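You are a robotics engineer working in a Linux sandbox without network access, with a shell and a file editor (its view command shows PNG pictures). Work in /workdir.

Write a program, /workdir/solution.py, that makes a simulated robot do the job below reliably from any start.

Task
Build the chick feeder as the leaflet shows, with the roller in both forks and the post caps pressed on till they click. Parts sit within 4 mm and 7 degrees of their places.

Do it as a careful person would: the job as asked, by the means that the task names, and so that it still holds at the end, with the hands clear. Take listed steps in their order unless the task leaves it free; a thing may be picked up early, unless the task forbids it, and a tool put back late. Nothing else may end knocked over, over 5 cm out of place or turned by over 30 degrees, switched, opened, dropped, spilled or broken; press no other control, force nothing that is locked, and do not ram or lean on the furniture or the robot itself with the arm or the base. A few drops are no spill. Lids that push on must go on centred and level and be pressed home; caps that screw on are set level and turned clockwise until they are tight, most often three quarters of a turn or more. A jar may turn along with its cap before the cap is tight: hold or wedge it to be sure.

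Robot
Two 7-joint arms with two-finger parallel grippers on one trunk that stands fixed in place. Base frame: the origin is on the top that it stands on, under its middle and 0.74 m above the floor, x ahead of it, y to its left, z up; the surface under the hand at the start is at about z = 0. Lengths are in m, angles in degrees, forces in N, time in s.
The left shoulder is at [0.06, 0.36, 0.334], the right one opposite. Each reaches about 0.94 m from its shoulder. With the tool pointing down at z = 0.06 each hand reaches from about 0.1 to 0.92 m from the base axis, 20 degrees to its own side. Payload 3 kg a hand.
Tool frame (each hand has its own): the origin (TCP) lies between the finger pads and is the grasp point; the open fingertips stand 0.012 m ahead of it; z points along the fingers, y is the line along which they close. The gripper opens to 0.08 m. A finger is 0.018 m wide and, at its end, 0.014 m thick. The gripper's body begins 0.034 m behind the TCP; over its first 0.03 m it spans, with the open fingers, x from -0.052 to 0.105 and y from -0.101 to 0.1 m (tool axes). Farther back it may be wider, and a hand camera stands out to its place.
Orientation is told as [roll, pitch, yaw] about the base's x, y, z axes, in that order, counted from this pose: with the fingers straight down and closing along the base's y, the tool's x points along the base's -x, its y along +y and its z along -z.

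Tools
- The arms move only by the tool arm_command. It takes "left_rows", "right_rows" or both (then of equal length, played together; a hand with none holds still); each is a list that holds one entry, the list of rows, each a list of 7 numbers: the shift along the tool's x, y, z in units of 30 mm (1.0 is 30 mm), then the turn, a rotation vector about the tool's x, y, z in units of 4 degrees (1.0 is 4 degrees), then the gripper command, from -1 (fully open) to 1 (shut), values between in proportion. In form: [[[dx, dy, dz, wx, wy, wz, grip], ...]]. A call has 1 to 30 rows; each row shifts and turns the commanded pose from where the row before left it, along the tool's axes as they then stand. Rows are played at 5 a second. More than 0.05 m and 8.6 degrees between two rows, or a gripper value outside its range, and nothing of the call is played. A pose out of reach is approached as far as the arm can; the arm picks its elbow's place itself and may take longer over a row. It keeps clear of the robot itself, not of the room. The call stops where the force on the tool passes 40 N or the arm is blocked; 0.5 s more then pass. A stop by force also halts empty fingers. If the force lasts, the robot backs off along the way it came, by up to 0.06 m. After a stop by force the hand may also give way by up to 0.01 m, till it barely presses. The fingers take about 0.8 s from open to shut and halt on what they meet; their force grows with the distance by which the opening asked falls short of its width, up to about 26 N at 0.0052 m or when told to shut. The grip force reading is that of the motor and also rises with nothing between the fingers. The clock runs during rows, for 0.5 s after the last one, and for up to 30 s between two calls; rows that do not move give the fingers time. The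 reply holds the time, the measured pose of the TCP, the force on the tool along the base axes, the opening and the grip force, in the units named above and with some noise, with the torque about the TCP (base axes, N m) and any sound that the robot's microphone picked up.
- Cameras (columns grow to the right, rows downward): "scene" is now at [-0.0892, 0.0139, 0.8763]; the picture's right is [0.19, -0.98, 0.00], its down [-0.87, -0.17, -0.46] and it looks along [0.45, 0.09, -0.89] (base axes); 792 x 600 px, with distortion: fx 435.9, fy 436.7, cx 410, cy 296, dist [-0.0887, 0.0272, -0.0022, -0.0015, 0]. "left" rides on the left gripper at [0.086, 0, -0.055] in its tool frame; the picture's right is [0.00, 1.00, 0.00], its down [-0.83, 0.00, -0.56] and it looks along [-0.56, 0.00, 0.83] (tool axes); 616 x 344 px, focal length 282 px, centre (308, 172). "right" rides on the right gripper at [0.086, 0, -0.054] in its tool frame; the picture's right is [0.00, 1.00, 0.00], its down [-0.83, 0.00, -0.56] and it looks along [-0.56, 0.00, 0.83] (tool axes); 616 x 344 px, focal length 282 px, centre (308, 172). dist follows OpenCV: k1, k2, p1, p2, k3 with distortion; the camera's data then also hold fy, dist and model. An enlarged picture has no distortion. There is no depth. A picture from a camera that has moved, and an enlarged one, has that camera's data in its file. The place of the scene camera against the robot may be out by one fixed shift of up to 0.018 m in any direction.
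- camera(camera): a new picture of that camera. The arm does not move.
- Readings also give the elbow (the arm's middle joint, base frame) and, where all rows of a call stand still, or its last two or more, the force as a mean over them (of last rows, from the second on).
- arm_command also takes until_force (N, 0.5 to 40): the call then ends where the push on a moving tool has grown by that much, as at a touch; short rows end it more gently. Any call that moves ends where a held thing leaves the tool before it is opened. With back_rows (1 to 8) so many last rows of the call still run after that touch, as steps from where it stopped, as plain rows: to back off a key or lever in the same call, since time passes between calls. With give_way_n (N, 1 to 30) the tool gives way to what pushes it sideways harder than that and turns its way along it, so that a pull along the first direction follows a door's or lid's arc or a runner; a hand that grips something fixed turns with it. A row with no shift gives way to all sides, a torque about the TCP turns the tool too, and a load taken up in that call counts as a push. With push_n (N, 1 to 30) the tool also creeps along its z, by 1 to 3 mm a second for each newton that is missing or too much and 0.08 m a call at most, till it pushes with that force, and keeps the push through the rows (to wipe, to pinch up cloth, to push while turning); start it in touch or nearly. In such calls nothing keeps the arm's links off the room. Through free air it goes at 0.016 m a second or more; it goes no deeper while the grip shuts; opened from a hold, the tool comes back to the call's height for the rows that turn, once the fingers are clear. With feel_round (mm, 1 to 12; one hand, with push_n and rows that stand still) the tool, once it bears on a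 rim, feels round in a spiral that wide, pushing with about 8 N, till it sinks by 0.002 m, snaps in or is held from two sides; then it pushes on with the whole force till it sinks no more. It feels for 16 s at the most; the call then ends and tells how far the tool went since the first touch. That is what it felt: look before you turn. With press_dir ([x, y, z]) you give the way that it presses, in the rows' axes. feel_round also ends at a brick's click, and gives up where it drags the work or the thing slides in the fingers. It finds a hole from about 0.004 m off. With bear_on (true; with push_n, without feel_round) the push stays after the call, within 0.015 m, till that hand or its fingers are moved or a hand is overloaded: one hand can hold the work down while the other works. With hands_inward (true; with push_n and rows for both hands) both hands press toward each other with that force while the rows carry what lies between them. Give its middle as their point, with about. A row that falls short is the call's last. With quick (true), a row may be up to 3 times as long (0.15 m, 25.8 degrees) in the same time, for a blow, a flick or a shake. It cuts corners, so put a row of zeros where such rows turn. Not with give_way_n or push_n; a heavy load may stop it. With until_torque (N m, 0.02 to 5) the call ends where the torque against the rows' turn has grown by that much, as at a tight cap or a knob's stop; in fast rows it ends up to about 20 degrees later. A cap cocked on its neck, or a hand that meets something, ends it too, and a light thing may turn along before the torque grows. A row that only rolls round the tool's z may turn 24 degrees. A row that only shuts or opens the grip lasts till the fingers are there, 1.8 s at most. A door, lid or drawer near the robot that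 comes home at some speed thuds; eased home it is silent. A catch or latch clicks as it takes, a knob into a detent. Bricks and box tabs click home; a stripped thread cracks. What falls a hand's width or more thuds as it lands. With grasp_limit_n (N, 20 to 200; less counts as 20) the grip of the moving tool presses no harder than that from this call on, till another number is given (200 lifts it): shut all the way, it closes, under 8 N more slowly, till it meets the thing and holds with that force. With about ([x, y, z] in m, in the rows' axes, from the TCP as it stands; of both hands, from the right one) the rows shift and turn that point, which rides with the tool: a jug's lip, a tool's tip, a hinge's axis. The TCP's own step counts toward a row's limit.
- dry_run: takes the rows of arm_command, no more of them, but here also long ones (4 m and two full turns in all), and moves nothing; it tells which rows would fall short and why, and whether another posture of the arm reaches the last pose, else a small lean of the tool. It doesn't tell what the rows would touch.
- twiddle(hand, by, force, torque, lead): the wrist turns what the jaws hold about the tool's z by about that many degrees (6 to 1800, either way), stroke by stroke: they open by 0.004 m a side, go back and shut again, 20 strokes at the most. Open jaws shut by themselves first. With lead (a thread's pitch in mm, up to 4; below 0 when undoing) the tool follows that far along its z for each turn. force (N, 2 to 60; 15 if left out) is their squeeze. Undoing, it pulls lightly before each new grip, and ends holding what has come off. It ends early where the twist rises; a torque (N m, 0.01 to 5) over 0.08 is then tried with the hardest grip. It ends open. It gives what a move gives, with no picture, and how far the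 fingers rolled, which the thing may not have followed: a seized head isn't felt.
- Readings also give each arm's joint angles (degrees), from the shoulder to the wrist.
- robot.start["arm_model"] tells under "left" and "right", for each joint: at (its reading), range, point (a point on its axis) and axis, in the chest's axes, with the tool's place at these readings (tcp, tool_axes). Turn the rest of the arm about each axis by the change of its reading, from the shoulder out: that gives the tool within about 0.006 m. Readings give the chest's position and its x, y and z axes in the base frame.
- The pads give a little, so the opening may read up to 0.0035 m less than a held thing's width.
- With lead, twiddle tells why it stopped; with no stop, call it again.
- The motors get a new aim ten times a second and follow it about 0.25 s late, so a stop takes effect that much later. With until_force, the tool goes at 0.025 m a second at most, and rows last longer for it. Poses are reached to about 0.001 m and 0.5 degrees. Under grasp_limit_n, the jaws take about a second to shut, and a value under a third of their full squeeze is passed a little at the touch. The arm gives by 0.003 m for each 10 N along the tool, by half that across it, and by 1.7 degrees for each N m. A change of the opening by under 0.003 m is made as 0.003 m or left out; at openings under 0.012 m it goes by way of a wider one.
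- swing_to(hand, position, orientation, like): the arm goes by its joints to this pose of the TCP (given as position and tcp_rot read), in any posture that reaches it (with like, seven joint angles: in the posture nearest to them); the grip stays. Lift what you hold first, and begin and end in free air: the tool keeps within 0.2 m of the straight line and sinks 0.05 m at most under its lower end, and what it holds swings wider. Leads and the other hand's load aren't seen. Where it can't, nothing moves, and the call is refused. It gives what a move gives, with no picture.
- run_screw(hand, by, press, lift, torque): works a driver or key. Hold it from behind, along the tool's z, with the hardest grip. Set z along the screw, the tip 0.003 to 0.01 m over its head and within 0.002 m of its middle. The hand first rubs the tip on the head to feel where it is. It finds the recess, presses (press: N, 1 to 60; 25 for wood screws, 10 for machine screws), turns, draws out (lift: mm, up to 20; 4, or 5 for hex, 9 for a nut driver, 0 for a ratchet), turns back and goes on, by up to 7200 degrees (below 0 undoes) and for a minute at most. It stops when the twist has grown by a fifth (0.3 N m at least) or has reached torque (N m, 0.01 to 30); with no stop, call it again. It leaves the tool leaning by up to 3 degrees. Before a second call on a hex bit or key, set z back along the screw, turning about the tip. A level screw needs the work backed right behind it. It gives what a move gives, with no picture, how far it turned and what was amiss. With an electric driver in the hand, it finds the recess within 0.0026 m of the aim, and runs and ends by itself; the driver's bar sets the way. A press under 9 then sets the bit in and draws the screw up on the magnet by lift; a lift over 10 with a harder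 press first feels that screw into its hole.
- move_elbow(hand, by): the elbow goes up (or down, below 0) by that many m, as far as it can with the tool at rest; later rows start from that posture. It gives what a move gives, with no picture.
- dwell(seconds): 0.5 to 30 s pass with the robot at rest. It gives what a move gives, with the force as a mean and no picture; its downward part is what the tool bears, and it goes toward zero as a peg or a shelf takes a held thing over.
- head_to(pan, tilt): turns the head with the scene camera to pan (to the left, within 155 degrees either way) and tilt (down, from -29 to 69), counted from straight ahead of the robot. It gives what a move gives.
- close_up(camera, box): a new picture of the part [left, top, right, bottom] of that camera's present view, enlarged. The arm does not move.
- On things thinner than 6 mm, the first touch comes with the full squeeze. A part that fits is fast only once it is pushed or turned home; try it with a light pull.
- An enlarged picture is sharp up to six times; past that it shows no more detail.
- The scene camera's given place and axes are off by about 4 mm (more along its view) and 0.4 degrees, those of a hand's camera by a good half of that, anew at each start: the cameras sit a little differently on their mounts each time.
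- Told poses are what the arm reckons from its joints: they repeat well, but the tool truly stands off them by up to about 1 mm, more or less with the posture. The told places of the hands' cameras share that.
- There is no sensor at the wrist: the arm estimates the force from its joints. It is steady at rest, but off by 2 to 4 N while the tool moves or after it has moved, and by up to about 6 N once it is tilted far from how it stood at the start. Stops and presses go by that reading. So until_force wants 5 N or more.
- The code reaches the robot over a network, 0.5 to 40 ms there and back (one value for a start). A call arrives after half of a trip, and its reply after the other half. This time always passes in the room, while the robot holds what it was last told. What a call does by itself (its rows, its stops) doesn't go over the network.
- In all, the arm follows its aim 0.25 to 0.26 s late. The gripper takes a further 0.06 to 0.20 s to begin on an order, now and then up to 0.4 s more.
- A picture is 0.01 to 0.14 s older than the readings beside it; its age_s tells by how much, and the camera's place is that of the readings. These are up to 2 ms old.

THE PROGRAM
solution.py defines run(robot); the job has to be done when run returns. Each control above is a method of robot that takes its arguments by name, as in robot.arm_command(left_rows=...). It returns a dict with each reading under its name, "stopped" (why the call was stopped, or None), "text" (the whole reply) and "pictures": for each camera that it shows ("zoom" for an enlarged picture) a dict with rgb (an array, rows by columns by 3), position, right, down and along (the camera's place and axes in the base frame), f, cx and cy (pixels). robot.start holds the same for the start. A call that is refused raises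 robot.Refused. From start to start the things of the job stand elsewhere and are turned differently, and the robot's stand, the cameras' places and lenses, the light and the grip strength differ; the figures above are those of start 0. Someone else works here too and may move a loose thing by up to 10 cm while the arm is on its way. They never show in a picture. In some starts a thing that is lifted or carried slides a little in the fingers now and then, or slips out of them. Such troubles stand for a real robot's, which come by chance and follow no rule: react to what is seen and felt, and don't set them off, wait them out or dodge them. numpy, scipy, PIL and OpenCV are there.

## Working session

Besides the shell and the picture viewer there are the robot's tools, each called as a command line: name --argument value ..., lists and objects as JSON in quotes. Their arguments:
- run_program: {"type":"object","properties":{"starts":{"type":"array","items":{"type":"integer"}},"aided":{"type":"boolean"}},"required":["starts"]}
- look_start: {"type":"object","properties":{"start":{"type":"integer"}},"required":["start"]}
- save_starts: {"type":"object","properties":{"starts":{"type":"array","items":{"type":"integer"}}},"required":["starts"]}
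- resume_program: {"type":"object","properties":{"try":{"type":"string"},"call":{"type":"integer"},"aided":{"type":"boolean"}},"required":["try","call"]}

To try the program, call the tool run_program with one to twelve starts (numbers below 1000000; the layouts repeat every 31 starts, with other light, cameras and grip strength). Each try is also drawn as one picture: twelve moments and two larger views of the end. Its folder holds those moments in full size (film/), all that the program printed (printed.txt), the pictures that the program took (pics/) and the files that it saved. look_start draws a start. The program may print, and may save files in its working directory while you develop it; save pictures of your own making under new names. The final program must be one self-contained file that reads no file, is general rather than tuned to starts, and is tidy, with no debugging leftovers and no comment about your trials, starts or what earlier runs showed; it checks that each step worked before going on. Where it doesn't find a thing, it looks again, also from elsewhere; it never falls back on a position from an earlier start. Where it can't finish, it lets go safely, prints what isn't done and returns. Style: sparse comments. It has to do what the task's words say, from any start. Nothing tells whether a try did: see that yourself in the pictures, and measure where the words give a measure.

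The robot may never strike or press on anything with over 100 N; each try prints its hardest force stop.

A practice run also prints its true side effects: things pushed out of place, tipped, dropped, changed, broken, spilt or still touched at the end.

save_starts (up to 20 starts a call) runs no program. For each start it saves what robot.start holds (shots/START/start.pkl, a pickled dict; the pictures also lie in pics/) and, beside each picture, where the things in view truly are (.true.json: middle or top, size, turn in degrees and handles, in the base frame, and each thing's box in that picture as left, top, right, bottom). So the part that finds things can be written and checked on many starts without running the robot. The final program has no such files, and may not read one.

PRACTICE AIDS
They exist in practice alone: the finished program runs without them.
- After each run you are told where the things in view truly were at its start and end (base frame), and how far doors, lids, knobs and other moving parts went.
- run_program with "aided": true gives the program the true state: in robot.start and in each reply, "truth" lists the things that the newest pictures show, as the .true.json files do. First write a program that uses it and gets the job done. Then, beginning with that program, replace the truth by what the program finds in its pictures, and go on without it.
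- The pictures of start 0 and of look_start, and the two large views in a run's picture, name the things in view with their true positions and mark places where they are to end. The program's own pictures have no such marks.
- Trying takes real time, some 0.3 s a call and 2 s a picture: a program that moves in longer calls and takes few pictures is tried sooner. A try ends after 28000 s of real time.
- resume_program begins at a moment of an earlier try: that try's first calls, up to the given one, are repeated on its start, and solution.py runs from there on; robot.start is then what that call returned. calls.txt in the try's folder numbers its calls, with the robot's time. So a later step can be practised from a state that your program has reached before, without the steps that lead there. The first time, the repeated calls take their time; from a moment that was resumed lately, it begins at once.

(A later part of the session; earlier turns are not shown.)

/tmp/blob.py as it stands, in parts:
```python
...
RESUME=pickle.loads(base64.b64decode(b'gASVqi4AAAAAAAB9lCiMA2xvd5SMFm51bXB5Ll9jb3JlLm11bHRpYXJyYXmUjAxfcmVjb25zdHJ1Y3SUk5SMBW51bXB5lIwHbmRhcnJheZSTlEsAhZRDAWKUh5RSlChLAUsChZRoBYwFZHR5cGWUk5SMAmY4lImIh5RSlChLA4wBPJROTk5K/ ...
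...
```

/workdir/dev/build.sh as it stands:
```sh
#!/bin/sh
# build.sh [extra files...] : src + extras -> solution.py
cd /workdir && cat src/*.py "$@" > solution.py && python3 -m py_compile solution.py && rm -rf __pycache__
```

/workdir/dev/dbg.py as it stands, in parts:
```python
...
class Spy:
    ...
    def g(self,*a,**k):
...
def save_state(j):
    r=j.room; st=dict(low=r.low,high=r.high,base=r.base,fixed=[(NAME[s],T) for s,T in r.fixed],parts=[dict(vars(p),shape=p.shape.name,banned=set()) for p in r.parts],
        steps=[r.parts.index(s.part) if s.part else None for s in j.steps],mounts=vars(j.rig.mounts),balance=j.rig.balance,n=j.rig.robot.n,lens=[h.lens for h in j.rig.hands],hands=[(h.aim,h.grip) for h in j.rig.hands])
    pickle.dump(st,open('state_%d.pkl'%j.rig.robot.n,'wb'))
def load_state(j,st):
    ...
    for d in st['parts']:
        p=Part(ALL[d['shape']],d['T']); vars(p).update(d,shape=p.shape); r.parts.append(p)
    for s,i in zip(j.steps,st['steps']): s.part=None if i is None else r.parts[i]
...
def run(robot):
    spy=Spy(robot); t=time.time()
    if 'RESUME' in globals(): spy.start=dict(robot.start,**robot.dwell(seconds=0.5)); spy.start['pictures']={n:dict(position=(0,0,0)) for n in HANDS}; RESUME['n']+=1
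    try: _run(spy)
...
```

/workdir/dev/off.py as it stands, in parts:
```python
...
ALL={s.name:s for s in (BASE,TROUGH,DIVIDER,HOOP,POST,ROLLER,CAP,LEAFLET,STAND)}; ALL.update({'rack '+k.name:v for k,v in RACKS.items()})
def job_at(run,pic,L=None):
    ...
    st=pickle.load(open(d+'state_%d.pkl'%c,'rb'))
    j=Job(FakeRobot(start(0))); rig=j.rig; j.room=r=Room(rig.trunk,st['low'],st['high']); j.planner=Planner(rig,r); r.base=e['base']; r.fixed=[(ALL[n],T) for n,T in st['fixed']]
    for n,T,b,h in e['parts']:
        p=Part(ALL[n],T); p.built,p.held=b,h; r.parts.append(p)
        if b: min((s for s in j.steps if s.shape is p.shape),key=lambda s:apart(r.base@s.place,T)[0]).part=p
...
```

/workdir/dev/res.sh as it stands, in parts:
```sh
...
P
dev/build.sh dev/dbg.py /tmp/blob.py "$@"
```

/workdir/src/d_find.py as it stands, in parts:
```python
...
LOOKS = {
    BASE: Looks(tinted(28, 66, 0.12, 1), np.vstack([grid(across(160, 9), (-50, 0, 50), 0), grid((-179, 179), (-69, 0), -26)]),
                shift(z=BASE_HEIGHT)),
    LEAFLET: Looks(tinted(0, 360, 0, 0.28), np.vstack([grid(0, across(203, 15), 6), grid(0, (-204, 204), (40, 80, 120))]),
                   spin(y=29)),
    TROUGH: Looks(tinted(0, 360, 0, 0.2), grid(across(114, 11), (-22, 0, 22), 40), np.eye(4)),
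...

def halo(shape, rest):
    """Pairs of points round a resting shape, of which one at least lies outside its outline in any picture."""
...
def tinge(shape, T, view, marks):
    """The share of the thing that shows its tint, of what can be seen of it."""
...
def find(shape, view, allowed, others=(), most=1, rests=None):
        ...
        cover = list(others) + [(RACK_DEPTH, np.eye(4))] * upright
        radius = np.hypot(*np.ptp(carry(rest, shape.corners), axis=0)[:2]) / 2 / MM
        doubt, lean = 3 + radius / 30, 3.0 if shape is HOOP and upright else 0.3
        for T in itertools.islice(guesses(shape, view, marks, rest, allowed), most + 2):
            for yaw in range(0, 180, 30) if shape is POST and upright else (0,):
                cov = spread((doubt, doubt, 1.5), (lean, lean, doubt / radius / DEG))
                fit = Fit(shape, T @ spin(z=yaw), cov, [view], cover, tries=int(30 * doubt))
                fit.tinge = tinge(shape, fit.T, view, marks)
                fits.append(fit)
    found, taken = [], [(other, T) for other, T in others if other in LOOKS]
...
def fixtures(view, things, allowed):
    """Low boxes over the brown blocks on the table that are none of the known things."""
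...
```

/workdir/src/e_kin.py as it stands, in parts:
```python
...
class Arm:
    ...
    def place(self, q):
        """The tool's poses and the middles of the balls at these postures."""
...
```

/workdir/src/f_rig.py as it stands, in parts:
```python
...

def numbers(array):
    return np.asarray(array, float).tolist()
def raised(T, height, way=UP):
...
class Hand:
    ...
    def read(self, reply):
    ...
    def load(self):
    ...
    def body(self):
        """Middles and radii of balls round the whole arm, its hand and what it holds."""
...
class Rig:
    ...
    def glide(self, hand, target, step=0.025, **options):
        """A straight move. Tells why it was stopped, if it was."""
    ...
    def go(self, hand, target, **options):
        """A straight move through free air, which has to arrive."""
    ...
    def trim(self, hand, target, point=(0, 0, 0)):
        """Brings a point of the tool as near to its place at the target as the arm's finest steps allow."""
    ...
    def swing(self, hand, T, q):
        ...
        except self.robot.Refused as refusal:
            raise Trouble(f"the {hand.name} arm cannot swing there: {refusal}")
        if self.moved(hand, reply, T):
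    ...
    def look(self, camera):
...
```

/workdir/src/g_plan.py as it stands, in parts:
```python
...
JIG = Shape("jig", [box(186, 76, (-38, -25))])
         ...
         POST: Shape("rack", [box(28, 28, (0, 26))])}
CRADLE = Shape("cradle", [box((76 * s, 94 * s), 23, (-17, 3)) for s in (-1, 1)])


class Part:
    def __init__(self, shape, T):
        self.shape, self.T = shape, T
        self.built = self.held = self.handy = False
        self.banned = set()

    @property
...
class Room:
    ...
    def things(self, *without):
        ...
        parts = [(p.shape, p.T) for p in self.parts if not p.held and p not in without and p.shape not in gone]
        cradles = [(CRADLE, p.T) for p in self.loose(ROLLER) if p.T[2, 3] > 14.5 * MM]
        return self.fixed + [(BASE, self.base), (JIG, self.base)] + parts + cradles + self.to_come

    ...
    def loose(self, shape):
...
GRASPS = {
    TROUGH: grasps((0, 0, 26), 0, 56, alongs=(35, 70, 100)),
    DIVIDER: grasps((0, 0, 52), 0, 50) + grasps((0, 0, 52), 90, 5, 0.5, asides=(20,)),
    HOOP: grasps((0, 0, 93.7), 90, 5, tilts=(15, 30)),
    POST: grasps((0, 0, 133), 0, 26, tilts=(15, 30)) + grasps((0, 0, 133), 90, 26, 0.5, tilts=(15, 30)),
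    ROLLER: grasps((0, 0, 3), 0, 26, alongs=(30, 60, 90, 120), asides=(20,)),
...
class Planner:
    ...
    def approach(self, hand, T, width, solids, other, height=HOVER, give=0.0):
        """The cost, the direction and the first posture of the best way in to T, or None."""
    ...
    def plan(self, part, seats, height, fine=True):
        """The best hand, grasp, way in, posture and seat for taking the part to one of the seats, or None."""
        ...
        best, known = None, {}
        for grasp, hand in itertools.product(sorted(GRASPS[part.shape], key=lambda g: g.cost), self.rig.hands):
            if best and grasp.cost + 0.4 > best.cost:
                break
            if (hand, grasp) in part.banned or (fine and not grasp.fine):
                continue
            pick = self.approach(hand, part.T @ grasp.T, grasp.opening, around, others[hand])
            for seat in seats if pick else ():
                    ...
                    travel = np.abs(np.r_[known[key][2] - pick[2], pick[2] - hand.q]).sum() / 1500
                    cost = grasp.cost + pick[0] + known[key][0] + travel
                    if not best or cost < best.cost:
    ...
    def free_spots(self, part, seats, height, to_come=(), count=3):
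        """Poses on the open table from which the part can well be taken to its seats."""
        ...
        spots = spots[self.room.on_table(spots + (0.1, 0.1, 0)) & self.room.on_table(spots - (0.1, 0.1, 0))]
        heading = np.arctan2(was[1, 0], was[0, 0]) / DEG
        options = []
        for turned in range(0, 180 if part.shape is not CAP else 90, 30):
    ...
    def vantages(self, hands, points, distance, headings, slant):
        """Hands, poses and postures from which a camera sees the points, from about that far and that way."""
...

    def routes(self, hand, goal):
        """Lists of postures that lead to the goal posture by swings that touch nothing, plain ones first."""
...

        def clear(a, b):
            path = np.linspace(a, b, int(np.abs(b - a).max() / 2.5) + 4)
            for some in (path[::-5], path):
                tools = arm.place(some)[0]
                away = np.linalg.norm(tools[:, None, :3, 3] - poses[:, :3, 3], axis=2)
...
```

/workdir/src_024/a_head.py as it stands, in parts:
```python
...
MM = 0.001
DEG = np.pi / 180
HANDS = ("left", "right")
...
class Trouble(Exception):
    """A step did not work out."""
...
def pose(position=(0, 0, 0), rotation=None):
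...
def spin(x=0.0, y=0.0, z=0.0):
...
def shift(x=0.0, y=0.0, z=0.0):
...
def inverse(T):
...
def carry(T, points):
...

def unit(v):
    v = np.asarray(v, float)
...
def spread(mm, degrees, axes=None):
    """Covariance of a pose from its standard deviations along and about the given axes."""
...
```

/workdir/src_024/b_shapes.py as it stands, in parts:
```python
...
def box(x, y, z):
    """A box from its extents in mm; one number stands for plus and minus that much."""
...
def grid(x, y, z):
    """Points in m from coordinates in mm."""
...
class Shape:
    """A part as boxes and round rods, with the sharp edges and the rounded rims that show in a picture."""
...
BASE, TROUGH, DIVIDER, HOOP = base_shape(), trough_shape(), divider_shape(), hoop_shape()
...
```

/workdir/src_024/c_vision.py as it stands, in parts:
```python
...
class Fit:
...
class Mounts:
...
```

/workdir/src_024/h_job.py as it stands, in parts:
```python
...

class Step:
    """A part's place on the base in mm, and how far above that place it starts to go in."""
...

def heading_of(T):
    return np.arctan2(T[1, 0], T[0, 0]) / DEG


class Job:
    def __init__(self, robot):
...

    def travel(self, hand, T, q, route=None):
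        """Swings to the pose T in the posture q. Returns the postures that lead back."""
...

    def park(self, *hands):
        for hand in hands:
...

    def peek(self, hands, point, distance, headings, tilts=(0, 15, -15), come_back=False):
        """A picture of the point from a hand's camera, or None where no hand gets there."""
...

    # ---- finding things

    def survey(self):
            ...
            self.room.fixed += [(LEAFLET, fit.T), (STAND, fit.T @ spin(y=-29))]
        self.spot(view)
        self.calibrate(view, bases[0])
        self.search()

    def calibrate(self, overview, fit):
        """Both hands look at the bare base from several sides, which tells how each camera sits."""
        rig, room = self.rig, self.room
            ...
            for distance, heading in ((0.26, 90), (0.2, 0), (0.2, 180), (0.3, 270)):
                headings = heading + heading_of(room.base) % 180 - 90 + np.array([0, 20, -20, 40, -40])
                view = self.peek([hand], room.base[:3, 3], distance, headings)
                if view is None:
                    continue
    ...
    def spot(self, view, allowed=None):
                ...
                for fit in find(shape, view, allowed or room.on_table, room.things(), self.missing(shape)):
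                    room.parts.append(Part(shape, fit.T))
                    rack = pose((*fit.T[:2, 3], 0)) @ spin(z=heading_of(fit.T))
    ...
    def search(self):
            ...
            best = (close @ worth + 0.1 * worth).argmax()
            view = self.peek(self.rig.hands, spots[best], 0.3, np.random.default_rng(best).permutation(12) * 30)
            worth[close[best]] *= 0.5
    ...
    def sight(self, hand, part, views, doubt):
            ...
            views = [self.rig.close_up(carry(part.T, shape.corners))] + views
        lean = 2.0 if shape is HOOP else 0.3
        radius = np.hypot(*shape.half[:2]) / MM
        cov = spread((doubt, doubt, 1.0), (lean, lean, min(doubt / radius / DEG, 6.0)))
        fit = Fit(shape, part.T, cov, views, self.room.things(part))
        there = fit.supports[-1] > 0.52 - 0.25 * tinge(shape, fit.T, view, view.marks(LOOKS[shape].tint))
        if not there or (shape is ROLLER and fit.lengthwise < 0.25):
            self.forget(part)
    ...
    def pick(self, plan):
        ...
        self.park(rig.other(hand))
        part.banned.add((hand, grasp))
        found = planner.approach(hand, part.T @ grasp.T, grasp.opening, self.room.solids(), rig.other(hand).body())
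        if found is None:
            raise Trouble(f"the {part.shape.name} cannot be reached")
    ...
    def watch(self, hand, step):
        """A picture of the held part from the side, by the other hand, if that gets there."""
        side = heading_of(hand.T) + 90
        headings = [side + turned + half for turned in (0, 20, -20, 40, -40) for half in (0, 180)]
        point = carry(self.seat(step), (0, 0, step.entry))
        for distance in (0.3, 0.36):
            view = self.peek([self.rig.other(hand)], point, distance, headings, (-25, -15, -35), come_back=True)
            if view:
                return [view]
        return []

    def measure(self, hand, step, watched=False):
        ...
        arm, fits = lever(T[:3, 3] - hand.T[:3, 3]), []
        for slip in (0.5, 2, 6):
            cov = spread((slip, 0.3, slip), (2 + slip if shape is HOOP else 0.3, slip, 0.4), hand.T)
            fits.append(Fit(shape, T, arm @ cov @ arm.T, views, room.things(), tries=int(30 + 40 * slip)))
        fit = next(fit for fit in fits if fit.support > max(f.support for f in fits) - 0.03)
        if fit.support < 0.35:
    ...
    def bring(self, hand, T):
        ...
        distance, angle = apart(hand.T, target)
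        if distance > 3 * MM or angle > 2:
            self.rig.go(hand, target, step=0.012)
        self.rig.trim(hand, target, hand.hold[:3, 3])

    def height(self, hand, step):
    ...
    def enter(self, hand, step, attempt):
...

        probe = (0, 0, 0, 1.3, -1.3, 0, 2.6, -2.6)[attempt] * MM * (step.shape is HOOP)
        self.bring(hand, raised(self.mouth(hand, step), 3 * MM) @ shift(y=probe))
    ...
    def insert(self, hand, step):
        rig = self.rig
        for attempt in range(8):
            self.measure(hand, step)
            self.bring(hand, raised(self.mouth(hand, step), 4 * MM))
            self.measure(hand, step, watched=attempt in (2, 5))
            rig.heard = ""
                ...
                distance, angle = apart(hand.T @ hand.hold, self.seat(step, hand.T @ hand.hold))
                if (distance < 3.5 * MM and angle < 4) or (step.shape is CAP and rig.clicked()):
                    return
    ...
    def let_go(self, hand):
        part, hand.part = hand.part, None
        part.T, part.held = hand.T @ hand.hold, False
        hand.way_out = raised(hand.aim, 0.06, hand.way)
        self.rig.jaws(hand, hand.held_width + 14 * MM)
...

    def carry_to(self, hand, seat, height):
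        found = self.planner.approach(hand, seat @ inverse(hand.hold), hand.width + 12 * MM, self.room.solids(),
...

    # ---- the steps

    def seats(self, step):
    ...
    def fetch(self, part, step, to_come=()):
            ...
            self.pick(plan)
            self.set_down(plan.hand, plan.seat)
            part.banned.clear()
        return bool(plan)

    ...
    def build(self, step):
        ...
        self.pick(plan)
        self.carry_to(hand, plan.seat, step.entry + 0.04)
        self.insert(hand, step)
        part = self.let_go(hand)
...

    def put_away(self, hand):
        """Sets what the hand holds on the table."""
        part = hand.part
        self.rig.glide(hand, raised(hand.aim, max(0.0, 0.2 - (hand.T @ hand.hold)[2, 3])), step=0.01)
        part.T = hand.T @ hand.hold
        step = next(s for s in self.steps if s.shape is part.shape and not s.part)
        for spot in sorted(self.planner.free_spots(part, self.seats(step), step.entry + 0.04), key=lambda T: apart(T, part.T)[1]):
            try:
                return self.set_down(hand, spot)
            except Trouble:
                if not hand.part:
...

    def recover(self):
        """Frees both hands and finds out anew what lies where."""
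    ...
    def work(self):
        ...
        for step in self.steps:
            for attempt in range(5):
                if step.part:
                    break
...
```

View /workdir/dev/m.png

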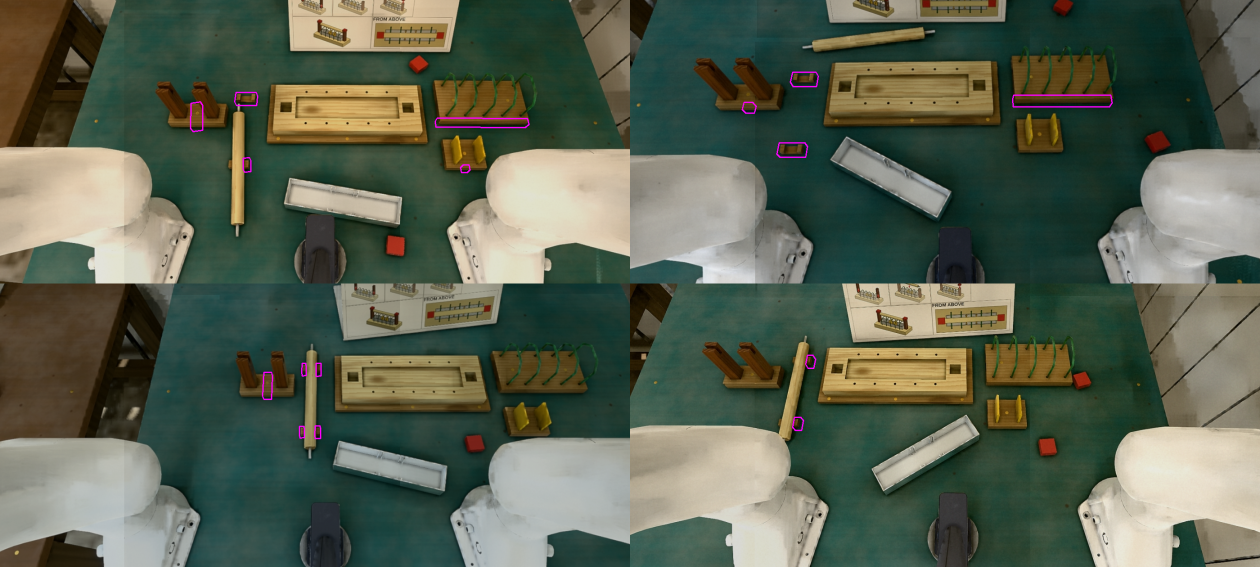

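```bash
cd /workdir; python3 - <<'E'
def edit(p,pairs):
    s=open(p).read()
    for a,b in pairs:
        assert s.count(a)==1,(p,s.count(a),a)
        s=s.replace(a,b)
    open(p,'w').write(s)
edit('src/d_find.py',[("                fit.tinge = tinge(shape, fit.T, view, marks)\n","                fit.tinge, fit.rest = tinge(shape, fit.T, view, marks), rest\n")])
edit('src/f_rig.py',[('''def numbers(array)''','''class Refusal(Trouble):
    """The robot will not make a move."""


def numbers(array)'''),
('raise Trouble(f"the {hand.name} arm cannot swing','raise Refusal(f"the {hand.name} arm cannot swing')])
edit('src/a_head.py',[('''def unit(v)''','''def heading_of(T):
    return np.arctan2(T[1, 0], T[0, 0]) / DEG


def unit(v)''')])
edit('src/g_plan.py',[
('''CRADLE = Shape("cradle", [box((76 * s, 94 * s), 23, (-17, 3)) for s in (-1, 1)])
''',''),
('''    def __init__(self, shape, T):
        self.shape, self.T = shape, T
        self.built = self.held = self.handy = False
        self.banned = set()
''','''    """A part at T. Its rest is its pose on the table, but for a turn about the vertical and a level shift."""

    def __init__(self, shape, T, rest):
        self.shape, self.T, self.rest = shape, T, rest
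        self.built = self.held = self.handy = False
        self.failed = []
        self.settle()

    def settle(self):
        if self.rest is not None:
            flat = self.T @ inverse(self.rest)
            level = pose((*flat[:2, 3], 0)) @ spin(z=heading_of(flat)) @ self.rest
            self.T = pose(level[:3, 3], self.T[:3, :3]) if self.shape is HOOP else level

    def distrust(self, hand, grasp):
        """What a grasp costs for being like those that have failed."""
        alike = [np.linalg.norm(old.T[:3, 3] - grasp.T[:3, 3]) < 12 * MM and abs(old.T[:3, 1] @ grasp.T[:3, 1]) > 0.9
                 for _, old in self.failed]
        return sum(alike) + 1.5 * self.failed.count((hand, grasp))
'''),
('''        cradles = [(CRADLE, p.T) for p in self.loose(ROLLER) if p.T[2, 3] > 14.5 * MM]
        return self.fixed + [(BASE, self.base), (JIG, self.base)] + parts + cradles + self.to_come''',
'''        return self.fixed + [(BASE, self.base), (JIG, self.base)] + parts + self.to_come'''),
('''        for grasp, hand in itertools.product(sorted(GRASPS[part.shape], key=lambda g: g.cost), self.rig.hands):
            if best and grasp.cost + 0.4 > best.cost:
                break
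            if (hand, grasp) in part.banned or (fine and not grasp.fine):
                continue
''','''        options = [(grasp.cost + part.distrust(hand, grasp), grasp, hand)
                   for grasp, hand in itertools.product(GRASPS[part.shape], self.rig.hands) if grasp.fine or not fine]
        for least, grasp, hand in sorted(options, key=lambda option: option[0]):
            if best and least + 0.4 > best.cost:
                break
'''),
("cost = grasp.cost + pick[0]","cost = least + pick[0]"),
('''    def routes(self, hand, goal):''','''    def routes(self, hand, goal, refused=()):'''),
('''        def clear(a, b):
''','''        def clear(a, b):
            if any(np.abs(np.array([a, b]) - leg).max() < 20 for leg in refused):
                return False
'''),
("heading = np.arctan2(was[1, 0], was[0, 0]) / DEG\n        options","heading = heading_of(was)\n        options"),
])
edit('src/h_job.py',[
('''def heading_of(T):
    return np.arctan2(T[1, 0], T[0, 0]) / DEG


''',''),
('''        self.spot(view)
        self.calibrate(view, bases[0])
        self.search()
''','''        self.spot(view)
        self.calibrate(view, bases[0])
        self.search()
        self.anchor(view)
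        self.room.fixed += fixtures(view, self.room.things(), self.room.on_table)
'''),
('''                headings = heading + heading_of(room.base) % 180 - 90 + np.array([0, 20, -20, 40, -40])
                view = self.peek([hand], room.base[:3, 3], distance, headings)
''','''                points = carry(room.base, grid((-60, 60), (-40, 40), 3))
                view = self.peek([hand], points, distance, [heading + heading_of(room.base) % 180 - 90])
'''),
("room.parts.append(Part(shape, fit.T))","room.parts.append(Part(shape, fit.T, fit.rest))"),
("view = self.peek(self.rig.hands, spots[best], 0.3, np.random.default_rng(best).permutation(12) * 30)",
 "view = self.peek(self.rig.hands, spots[best] + grid(0, 0, (0, 10, 20)), 0.3, np.random.default_rng(best).permutation(12) * 30)"),
('''        cov = spread((doubt, doubt, 1.0), (lean, lean, min(doubt / radius / DEG, 6.0)))
''','''        cov = spread((doubt, doubt, 1.5 if shape is ROLLER else 0.5), (lean, lean, min(doubt / radius / DEG, 6.0)))
        part.settle()
'''),
('''        part.banned.add((hand, grasp))
        found = planner.approach(hand, part.T @ grasp.T, grasp.opening, self.room.solids(), rig.other(hand).body())
''','''        part.failed.append((hand, grasp))
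        found = planner.approach(hand, part.T @ grasp.T, grasp.opening, self.room.solids(), rig.other(hand).body(), give=2 * MM)
'''),
('''        side = heading_of(hand.T) + 90
        headings = [side + turned + half for turned in (0, 20, -20, 40, -40) for half in (0, 180)]
        point = carry(self.seat(step), (0, 0, step.entry))
        for distance in (0.3, 0.36):
            view = self.peek([self.rig.other(hand)], point, distance, headings, (-25, -15, -35), come_back=True)
            if view:
                return [view]
        return []
''','''        T, side = hand.T @ hand.hold, heading_of(hand.T) + 90
        points = carry(T, step.shape.middle + step.shape.half * grid((-1, 1), (-1, 1), (-1, 0)) * 1100)
        view = self.peek([self.rig.other(hand)], points, 0.25, [side, side + 180], slant=55, come_back=True)
        return [view] if view else []
'''),
("watched=attempt in (2, 5))","watched=attempt in (2, 5) or (attempt > 0 and step.shape is HOOP))"),
("if (distance < 3.5 * MM and angle < 4) or","if (distance < (7 if step.shape is HOOP else 3.5) * MM and angle < 4.5) or"),
("probe = (0, 0, 0, 1.3, -1.3, 0, 2.6, -2.6)[attempt]","probe = (0, 0, 0, 1.3, -1.3, 0, 2.6, -2.6)[attempt]"),
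('''        part.T, part.held = hand.T @ hand.hold, False
''','''        part.T, part.held, part.rest = hand.T @ hand.hold, False, None
'''),
('''            part.banned.clear()
''',''),
('''        self.carry_to(hand, plan.seat, step.entry + 0.04)
''','''        self.carry_to(hand, [plan.seat] + self.seats(step), step.entry + 0.04)
'''),
])
s=open('src/h_job.py').read()
a=s.index('    def travel('); b=s.index('    def park(')
s=s[:a]+'''    def swing(self, hand, q, T=None):
        """One swing, or two where the tool's way bows too far."""
        tools = hand.arm.place(np.linspace(hand.q, q, 9))[0]
        path = tools[:, :3, 3]
        bow = np.linalg.norm(path - np.linspace(path[0], path[-1], 9), axis=1).max()
        if bow > 0.15 or path[:, 2].min() < min(path[0, 2], path[-1, 2]) - 0.035:
            self.rig.swing(hand, tools[4], (hand.q + q) / 2)
        self.rig.swing(hand, tools[-1] if T is None else T, q)

    def travel(self, hand, T, q):
        """Swings to the pose T in the posture q."""
        refused = []
        while len(refused) < 5:
            route = next(self.planner.routes(hand, q, refused), None)
            if route is None:
                break
            try:
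                for via in route:
                    self.swing(hand, via, T if via is route[-1] else None)
                return
            except Refusal:
                refused.append(np.array([hand.q, via]))
        raise Blocked(f"there is no clear way for the {hand.name} arm")

'''+s[b:]
a=s.index('    def peek('); b=s.index('    # ---- finding things')
s=s[:a]+'''    def peek(self, hands, points, distance, headings, slant=34, come_back=False):
        """A picture of the points from a hand's camera, or None where no hand gets there."""
        for hand, T, q in itertools.islice(self.planner.vantages(hands, points, distance, headings, slant), 3):
            start = hand.aim, hand.q
            try:
                self.travel(hand, T, q)
            except Blocked:
                continue
            view = self.rig.look(hand.name)
            if come_back:
                self.travel(hand, *start)
            return view
        return None

'''+s[b:]
a=s.index('    def carry_to('); b=s.index('    # ---- the steps')
s=s[:a]+'''    def carry_to(self, hand, seats, height):
        """Takes the held part to that height over the first of the seats that it can be brought to."""
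        solids, other = self.room.solids(), self.rig.other(hand).body()
        for give, seat in itertools.product((0.0, 3 * MM), seats):
            T = seat @ inverse(hand.hold)
            found = self.planner.approach(hand, T, hand.width + 12 * MM, solids, other, height, give)
            if found:
                _, hand.way, q = found
                self.travel(hand, raised(T, height, hand.way), q)
                return seat
        raise Blocked(f"the {hand.part.shape.name} cannot be brought to its place")

    def set_down(self, hand, spots):
        spot = self.carry_to(hand, spots, 0.04)
        above = hand.aim
        self.rig.glide(hand, raised(spot @ inverse(hand.hold), -4 * MM), step=0.002, until_force=6)
        if (hand.T @ hand.hold)[2, 3] > spot[2, 3] + 8 * MM:
            self.rig.go(hand, above)
            raise Blocked(f"the {hand.part.shape.name} met something on its way down")
        part = self.let_go(hand)
        part.failed, part.rest = [], LOOKS[part.shape].rests[0]

'''+s[b:]
s=s.replace("self.set_down(plan.hand, plan.seat)","self.set_down(plan.hand, [plan.seat] + spots)")
a=s.index('    def put_away('); b=s.index('    def recover(')
s=s[:a]+'''    def put_away(self, hand):
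        """Puts what the hand holds back where it was, or else on the open table."""
        part = hand.part
        step = next(s for s in self.steps if s.shape is part.shape and not s.part)
        try:
            self.set_down(hand, [part.T])
        except Blocked:
            self.set_down(hand, self.planner.free_spots(part, self.seats(step), step.entry + 0.04))

'''+s[b:]
s=s.replace('''class Step:''','''class Blocked(Trouble):
    """The hand cannot get there."""


class Step:''')
open('src/h_job.py','w').write(s)
edit('dev/dbg.py',[("dict(vars(p),shape=p.shape.name,banned=set())","dict(vars(p),shape=p.shape.name,failed=[])"),
("fixed=[(NAME[s],T) for s,T in r.fixed]","fixed=[(NAME.get(s,s.boxes),T) for s,T in r.fixed]"),
("r.fixed=[(ALL[n],T) for n,T in st['fixed']]","r.fixed=[(ALL[n] if isinstance(n,str) else Shape('fixture',n),T) for n,T in st['fixed']]"),
("p=Part(ALL[d['shape']],d['T']); vars(p)","p=Part(ALL[d['shape']],d['T'],None); p.rest=None if d['built'] else LOOKS[p.shape].rests[0]; vars(p)")])
edit('dev/off.py',[("r.fixed=[(ALL[n],T) for n,T in st['fixed']]","r.fixed=[(ALL[n] if isinstance(n,str) else Shape('fixture',n),T) for n,T in st['fixed']]"),
("p=Part(ALL[n],T); p.built","p=Part(ALL[n],T,None); p.rest=None if b else LOOKS[p.shape].rests[0]; p.built")])
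E
cat dev/res.sh; cat dev/x6.py | head -30
```

```text
#!/bin/sh
# res.sh RUN CALL [extras] : logging build that goes on from runs/RUN*/state_CALL.pkl
cd /workdir; f=$(ls runs/$1*/state_$2.pkl); shift; shift
python3 - "$f" > /tmp/blob.py <<'P'
import sys,base64,pickle,os,numpy as np
st=pickle.load(open(sys.argv[1],'rb'))
if 'lens' not in st:
    L=pickle.load(open(os.path.dirname(sys.argv[1])+'/log.pkl','rb'))
    st['lens']=[(np.linalg.inv(e['hands'][n][0])@np.r_[e['position'],1])[:3] for n in('left','right') for e in [next(e for e in L if e['cam']==n)]]
print("\nimport base64\nRESUME=pickle.loads(base64.b64decode(%r))\nJob.survey=lambda j: load_state(j,RESUME)"%base64.b64encode(pickle.dumps(st)))
P
dev/build.sh dev/dbg.py /tmp/blob.py "$@"

def _work(self):
    self.survey(); rig=self.rig
    step=next(s for s in self.steps if not s.part)
    self.park(*rig.hands)
    def insert(hand,step):
        rng=np.random.default_rng(1)
        for k in range(12):
            self.measure(hand, step); self.bring(hand, raised(self.mouth(hand, step), 4 * MM)); self.measure(hand, step)
            err=rng.uniform(-1.6,1.6,2)*MM; hold=hand.hold; hand.hold=hold@shift(*err)
            say('TRY',k,f3(err)); ok=self.enter(hand,step,k%2); hand.hold=hold
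            if ok: self.lower(hand,step,step.entry-(7 if step.shape is CAP else 15)*MM,force=6)
            self.measure(hand,step)
            rig.glide(hand, raised(hand.aim, step.entry + 6 * MM - self.height(hand, step)), step=0.005)
        Job.insert(self,hand,step)
    self.insert=insert; self.build(step)
Job.work=_work
```

```bash
cd /workdir; cat > dev/res.sh <<'E'
#!/bin/sh
# res.sh "RUN:CALL RUN:CALL ..." [extras] : logging build that goes on from runs/RUN/state_CALL.pkl (picked by the robot's time)
cd /workdir
python3 - $1 > /tmp/blob.py <<'P'
import sys,base64,pickle,re
sts=[]
for a in sys.argv[1:]:
    run,call=a.split(':'); st=pickle.load(open(f'runs/{run}/state_{call}.pkl','rb'))
    st['t']=float(re.search(r'#%s t=(\d+)'%call,open(f'runs/{run}/log.txt').read()).group(1)) if 't' not in st else st['t']; sts.append(st)
print("\nimport base64\nRESUMES=pickle.loads(base64.b64decode(%r))\nJob.survey=lambda j: load_state(j,STATE['resume'])"%base64.b64encode(pickle.dumps(sts)))
P
shift; dev/build.sh dev/dbg.py /tmp/blob.py "$@"
E
python3 - <<'E'
s=open('/workdir/dev/dbg.py').read()
s=s.replace("if 'RESUME' in globals(): spy.start=dict(robot.start,**robot.dwell(seconds=0.5)); spy.start['pictures']={n:dict(position=(0,0,0)) for n in HANDS}; RESUME['n']+=1",
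"if 'RESUMES' in globals():\n        spy.start=dict(robot.start,**robot.dwell(seconds=0.5)); spy.start['pictures']={n:dict(position=(0,0,0)) for n in HANDS}\n        STATE['resume']=R=min(RESUMES,key=lambda R:abs(R['t']-spy.start['time_s'])/300+sum(np.linalg.norm(a[:3,3]-spy.start[n+'_position']) for n,(a,g) in zip(HANDS,R['hands']))*10); R['n']+=1")
s=s.replace("n=j.rig.robot.n,lens","n=j.rig.robot.n,t=j.rig.robot.t,lens")
open('/workdir/dev/dbg.py','w').write(s)
E
cat > dev/x7.py <<'E'

_build=Job.build
def _b1(self,step):
    _build(self,step)
    if step.part: raise SystemError('one step done')
Job.build=_b1
E
dev/res.sh "024_start10:233 024_start5:237 024_start8:269" dev/x7.py
```

```text
(no output)
```

resume_program --try "024_start10" --call 233 --aided true

```text
start 10: the program ran to its end; ended at 307 s after 39 calls; force stops 0; side effects: none; picture: runs/025_start10/film.png
truly, at the start (base frame, m): feed trough middle [0.22, 0.02, 0.02], turned 98.0 degrees; wire hoop middle [0.415, -0.15, 0.052], turned -90.0 degrees; wire hoop middle [0.415, -0.194, 0.052], turned -90.0 degrees; wire hoop middle [0.415, -0.238, 0.052], turned -90.0 degrees; wire hoop middle [0.415, -0.282, 0.052], turned -90.0 degrees; wire hoop middle [0.415, -0.326, 0.052], turned -90.0 degrees; trough divider middle [0.28, -0.15, 0.033], turned -90.0 degrees; forked post middle [0.375, 0.48, 0.076], turned -90.0 degrees; trough divider middle [0.28, -0.2, 0.033], turned -90.0 degrees; forked post middle [0.375, 0.405, 0.076], turned -90.0 degrees; guard roller middle [0.34, 0.335, 0.017], turned 0.0 degrees; post cap middle [0.432, -0.395, 0.009], turned -67.0 degrees; post cap middle [0.143, -0.221, 0.009], turned 146.0 degrees; leaflet middle [0.652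, 0.006, 0.133], turned -81.0 degrees; feeder base middle [0.385, 0.09, 0.019], turned -90.0 degrees
truly, at the end (base frame, m): feed trough middle [0.384, 0.091, 0.051], turned 90.0 degrees; wire hoop middle [0.385, -0.007, 0.064], turned -90.0 degrees; wire hoop middle [0.386, 0.042, 0.064], turned -90.0 degrees; wire hoop middle [0.385, 0.088, 0.064], turned -90.0 degrees; wire hoop middle [0.386, 0.138, 0.064], turned -90.0 degrees; wire hoop middle [0.415, -0.326, 0.052], turned -90.0 degrees; trough divider middle [0.385, 0.067, 0.063], turned -90.0 degrees; forked post middle [0.375, 0.48, 0.076], turned -90.0 degrees; trough divider middle [0.384, 0.114, 0.063], turned -90.0 degrees; forked post middle [0.375, 0.405, 0.076], turned -90.0 degrees; guard roller middle [0.34, 0.335, 0.017], turned 0.0 degrees; post cap middle [0.432, -0.395, 0.009], turned -67.0 degrees; post cap middle [0.143, -0.221, 0.009], turned 146.0 degrees; feeder base middle [0.385, 0.09, 0.019], turned -90.0 degrees; leaflet middle [0.652, 0.006, 0.133], turned -81.0 degrees
        ^^^^^^^^^^^^^^^^^^^^^^^^^^^^^^^^^^
SystemError: one step done
```

```bash
cd /workdir; grep -vE "^ +(File|\^|r=f|~)" runs/025_start10/log.txt | cut -c1-190 | head -24
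```

```text
#235 t=0 PICK hoop left cost 0.5 tool [0.0 0.0 93.7][0.0 -0.0 -90.0] part [412.7 -276.8 3.3][-0.3 -3.4 90.0]
  sight pic 1 0.65 0.69 [0.60 -2.06 0.44][0.04 0.72 0.10] err[-1.3 0.3 -0.4] tilt 3
  sight pic 2 0.63 0.71 [2.55 -0.16 -0.57][-0.10 -1.53 0.08] err[-0.1 0.2 -0.9] tilt 3
  sight pic 3 0.60 0.69 [1.05 0.26 0.00][0.14 -0.89 -0.17] err[0.2 0.4 -1.0] tilt 3
  #249 t=283 arm_c l {'until_force': 7} [414.4 -283.9 96.5] F [-0.6, 1.3, -0.4] w 0.0228  
  sight pic 4 0.63 0.69 [0.14 -0.09 -0.09][-0.12 -0.11 0.08] err[0.3 0.4 -1.0] tilt 3
  held [3.8] hold vs nominal [0.04 -0.40 -0.47][-0.05 0.12 0.10]
  measure pic 5 sup [0.64 0.83] [64 68 65] dhold [-0.97 -0.32 -1.03][-0.13 0.67 0.02] vs seat [-1.13 -0.92 60.97][-0.00 0.55 -0.00] dbase [0.76 0.81 -0.19] err[0.1 -0.1 -1.4] tilt 2
  measure pic 7 sup [0.63 0.82] [65 65 65] dhold [-0.32 0.71 0.09][0.47 0.20 0.12] vs seat [-0.31 0.63 25.87][0.46 0.36 0.22] dbase [0.42 -0.44 -0.03] err[0.2 -0.3 -1.5] tilt 2
  #266 t=300 arm_c l {'until_force': 6} [384.4 138.2 126.5] F [-1.3, 0.1, -0.5] w 0.0038  
  lower ->16.7 (entry 22) False
  enter 0 True -5.3
  #267 t=304 arm_c l {'until_force': 10} [385.0 137.7 109.0] F [-1.4, 0.9, 0.9] w 0.0038 stopped in row 17 (left hand): the force on the tool changed by as much as was asked; the commanded  
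  lower ->-0.8 (entry 22) True
  measure pic 9 sup [0.65 0.00] [65 66 66] dhold [-0.04 1.54 -0.10][0.90 0.02 0.09] vs seat [0.39 0.90 -1.02][0.87 -0.23 0.30] dbase [0.06 0.15 0.09] err[-0.5 -0.3 -1.3] tilt 1
  BUILT hoop 0.73 [0.43 1.33 -0.99][0.73 1.26 0.72] err[0.7 0.3 -1.3] tilt 0
Traceback (most recent call last):
SystemError: one step done

END t=307 calls 272 real 31 cpu 3
```

resume_program --try "024_start5" --call 237 --aided true

```text
start 5: the program ran to its end; ended at 327 s after 38 calls; force stops 0; side effects: none; picture: runs/026_start5/film.png
truly, at the start (base frame, m): feed trough middle [0.136, 0.05, 0.02], turned -66.0 degrees; wire hoop middle [0.365, -0.249, 0.052], turned -90.0 degrees; wire hoop middle [0.365, -0.293, 0.052], turned -90.0 degrees; wire hoop middle [0.365, -0.337, 0.052], turned -90.0 degrees; wire hoop middle [0.365, -0.381, 0.052], turned -90.0 degrees; wire hoop middle [0.365, -0.425, 0.052], turned -90.0 degrees; trough divider middle [0.23, -0.25, 0.033], turned -90.0 degrees; forked post middle [0.325, 0.38, 0.076], turned -90.0 degrees; trough divider middle [0.23, -0.3, 0.033], turned -90.0 degrees; forked post middle [0.325, 0.305, 0.076], turned -90.0 degrees; guard roller middle [0.29, 0.235, 0.017], turned 0.0 degrees; post cap middle [0.173, -0.188, 0.009], turned -108.0 degrees; leaflet middle [0.555, -0.045, 0.133], turned -83.0 degrees; feeder base middle [0.335, -0.01, 0.019], turned -90.0 degrees
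truly, at the end (base frame, m): feed trough middle [0.334, -0.009, 0.051], turned -90.0 degrees; wire hoop middle [0.335, -0.106, 0.064], turned -89.0 degrees; wire hoop middle [0.335, -0.056, 0.064], turned -90.0 degrees; wire hoop middle [0.335, -0.008, 0.064], turned -90.0 degrees; wire hoop middle [0.365, -0.381, 0.052], turned -90.0 degrees; wire hoop middle [0.365, -0.425, 0.052], turned -90.0 degrees; trough divider middle [0.334, -0.034, 0.063], turned -90.0 degrees; forked post middle [0.325, 0.38, 0.076], turned -90.0 degrees; trough divider middle [0.334, 0.015, 0.063], turned -90.0 degrees; forked post middle [0.325, 0.305, 0.076], turned -90.0 degrees; guard roller middle [0.29, 0.235, 0.017], turned 0.0 degrees; post cap middle [0.198, -0.386, 0.009], turned -67.0 degrees; post cap middle [0.173, -0.188, 0.009], turned -108.0 degrees; feeder base middle [0.335, -0.01, 0.019], turned -90.0 degrees; leaflet middle [0.555, -0.045, 0.133], turned -83.0 degrees
        ^^^^^^^^^^^^^^^^^^^^^^^^^^^^^^^^^^
SystemError: one step done
```

```bash
cd /workdir; cat > dev/ed.py <<'E'
def edit(p,pairs):
    p='/workdir/'+p; s=open(p).read()
    for a,b in pairs:
        assert s.count(a)==1,(p,s.count(a),a)
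        s=s.replace(a,b)
    open(p,'w').write(s)
def between(p,a,b,new):
    p='/workdir/'+p; s=open(p).read(); i=s.index(a); j=s.index(b,i) if b else len(s)
    open(p,'w').write(s[:i]+new+s[j:])
E
cd dev; python3 - <<'E'
from ed import *
edit('src/g_plan.py',[('''            level = pose((*flat[:2, 3], 0)) @ spin(z=heading_of(flat)) @ self.rest
            self.T = pose(level[:3, 3], self.T[:3, :3]) if self.shape is HOOP else level
''','''            lean = -np.arcsin(flat[2, 0]) / DEG * leans(self.shape, self.rest)
            self.T = pose((*flat[:2, 3], 0)) @ spin(z=heading_of(flat)) @ self.rest @ spin(y=lean)
''')])
edit('src/d_find.py',[('''def halo(shape, rest):''','''def leans(shape, T):
    """A standing hoop leans in its holes."""
    return shape is HOOP and T[2, 2] > 0.9


def resting_doubt(shape, T, mm):
    """The covariance of a resting thing's pose whose place is known to that many mm."""
    radius = np.hypot(*np.ptp(carry(T, shape.corners), axis=0)[:2]) / 2 / MM
    degrees = (0.3, 2.5 if leans(shape, T) else 0.3, min(mm / radius / DEG, 8.0))
    return spread((mm, mm, 1.5 if shape is ROLLER else 0.5), degrees, spin(z=heading_of(T)))


def halo(shape, rest):'''),
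('''        radius = np.hypot(*np.ptp(carry(rest, shape.corners), axis=0)[:2]) / 2 / MM
        doubt, lean = 3 + radius / 30, 3.0 if shape is HOOP and upright else 0.3
''','''        doubt = 3 + np.hypot(*np.ptp(carry(rest, shape.corners), axis=0)[:2]) / MM / 60
'''),
('''                cov = spread((doubt, doubt, 1.5), (lean, lean, doubt / radius / DEG))
''','''                cov = resting_doubt(shape, T, doubt) + spread((0, 0, 1.4), 0)
''')])
edit('src/h_job.py',[('''        lean = 2.0 if shape is HOOP else 0.3
        radius = np.hypot(*shape.half[:2]) / MM
        cov = spread((doubt, doubt, 1.5 if shape is ROLLER else 0.5), (lean, lean, min(doubt / radius / DEG, 6.0)))
        part.settle()
        fit = Fit(shape, part.T, cov, views, self.room.things(part))
''','''        part.settle()
        fit = Fit(shape, part.T, resting_doubt(shape, part.T, doubt), views, self.room.things(part))
'''),
('''        for slip in (0.5, 2, 6):
            cov = spread((slip, 0.3, slip), (2 + slip if shape is HOOP else 0.3, slip, 0.4), hand.T)
            fits.append(Fit(shape, T, arm @ cov @ arm.T, views, room.things(), tries=int(30 + 40 * slip)))
''','''        for doubt in (0.5, 2, 6):
            slip = 0.3 if shape is HOOP and len(views) < 3 else doubt  # its own hand sees a hoop edge on
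            cov = spread((slip, 0.3, slip), (2 + doubt if shape is HOOP else 0.3, slip, 0.4), hand.T)
            fits.append(Fit(shape, T, arm @ cov @ arm.T, views, room.things(), tries=int(30 + 40 * doubt)))
'''),
('''        if distance > 3 * MM or angle > 2:
            self.rig.go(hand, target, step=0.012)
        self.rig.trim(hand, target, hand.hold[:3, 3])
''','''        if (distance < 3 * MM and angle < 2) or not self.rig.glide(hand, target, step=0.005, until_force=8):
            self.rig.trim(hand, target, hand.hold[:3, 3])
'''),
("for attempt in range(5):\n                if step.part","for attempt in range(8):\n                if step.part")])
E
cd ..; dev/build.sh dev/dbg.py; python3 -c "import solution"; rm -f log.txt
```

```text
(no output)
```

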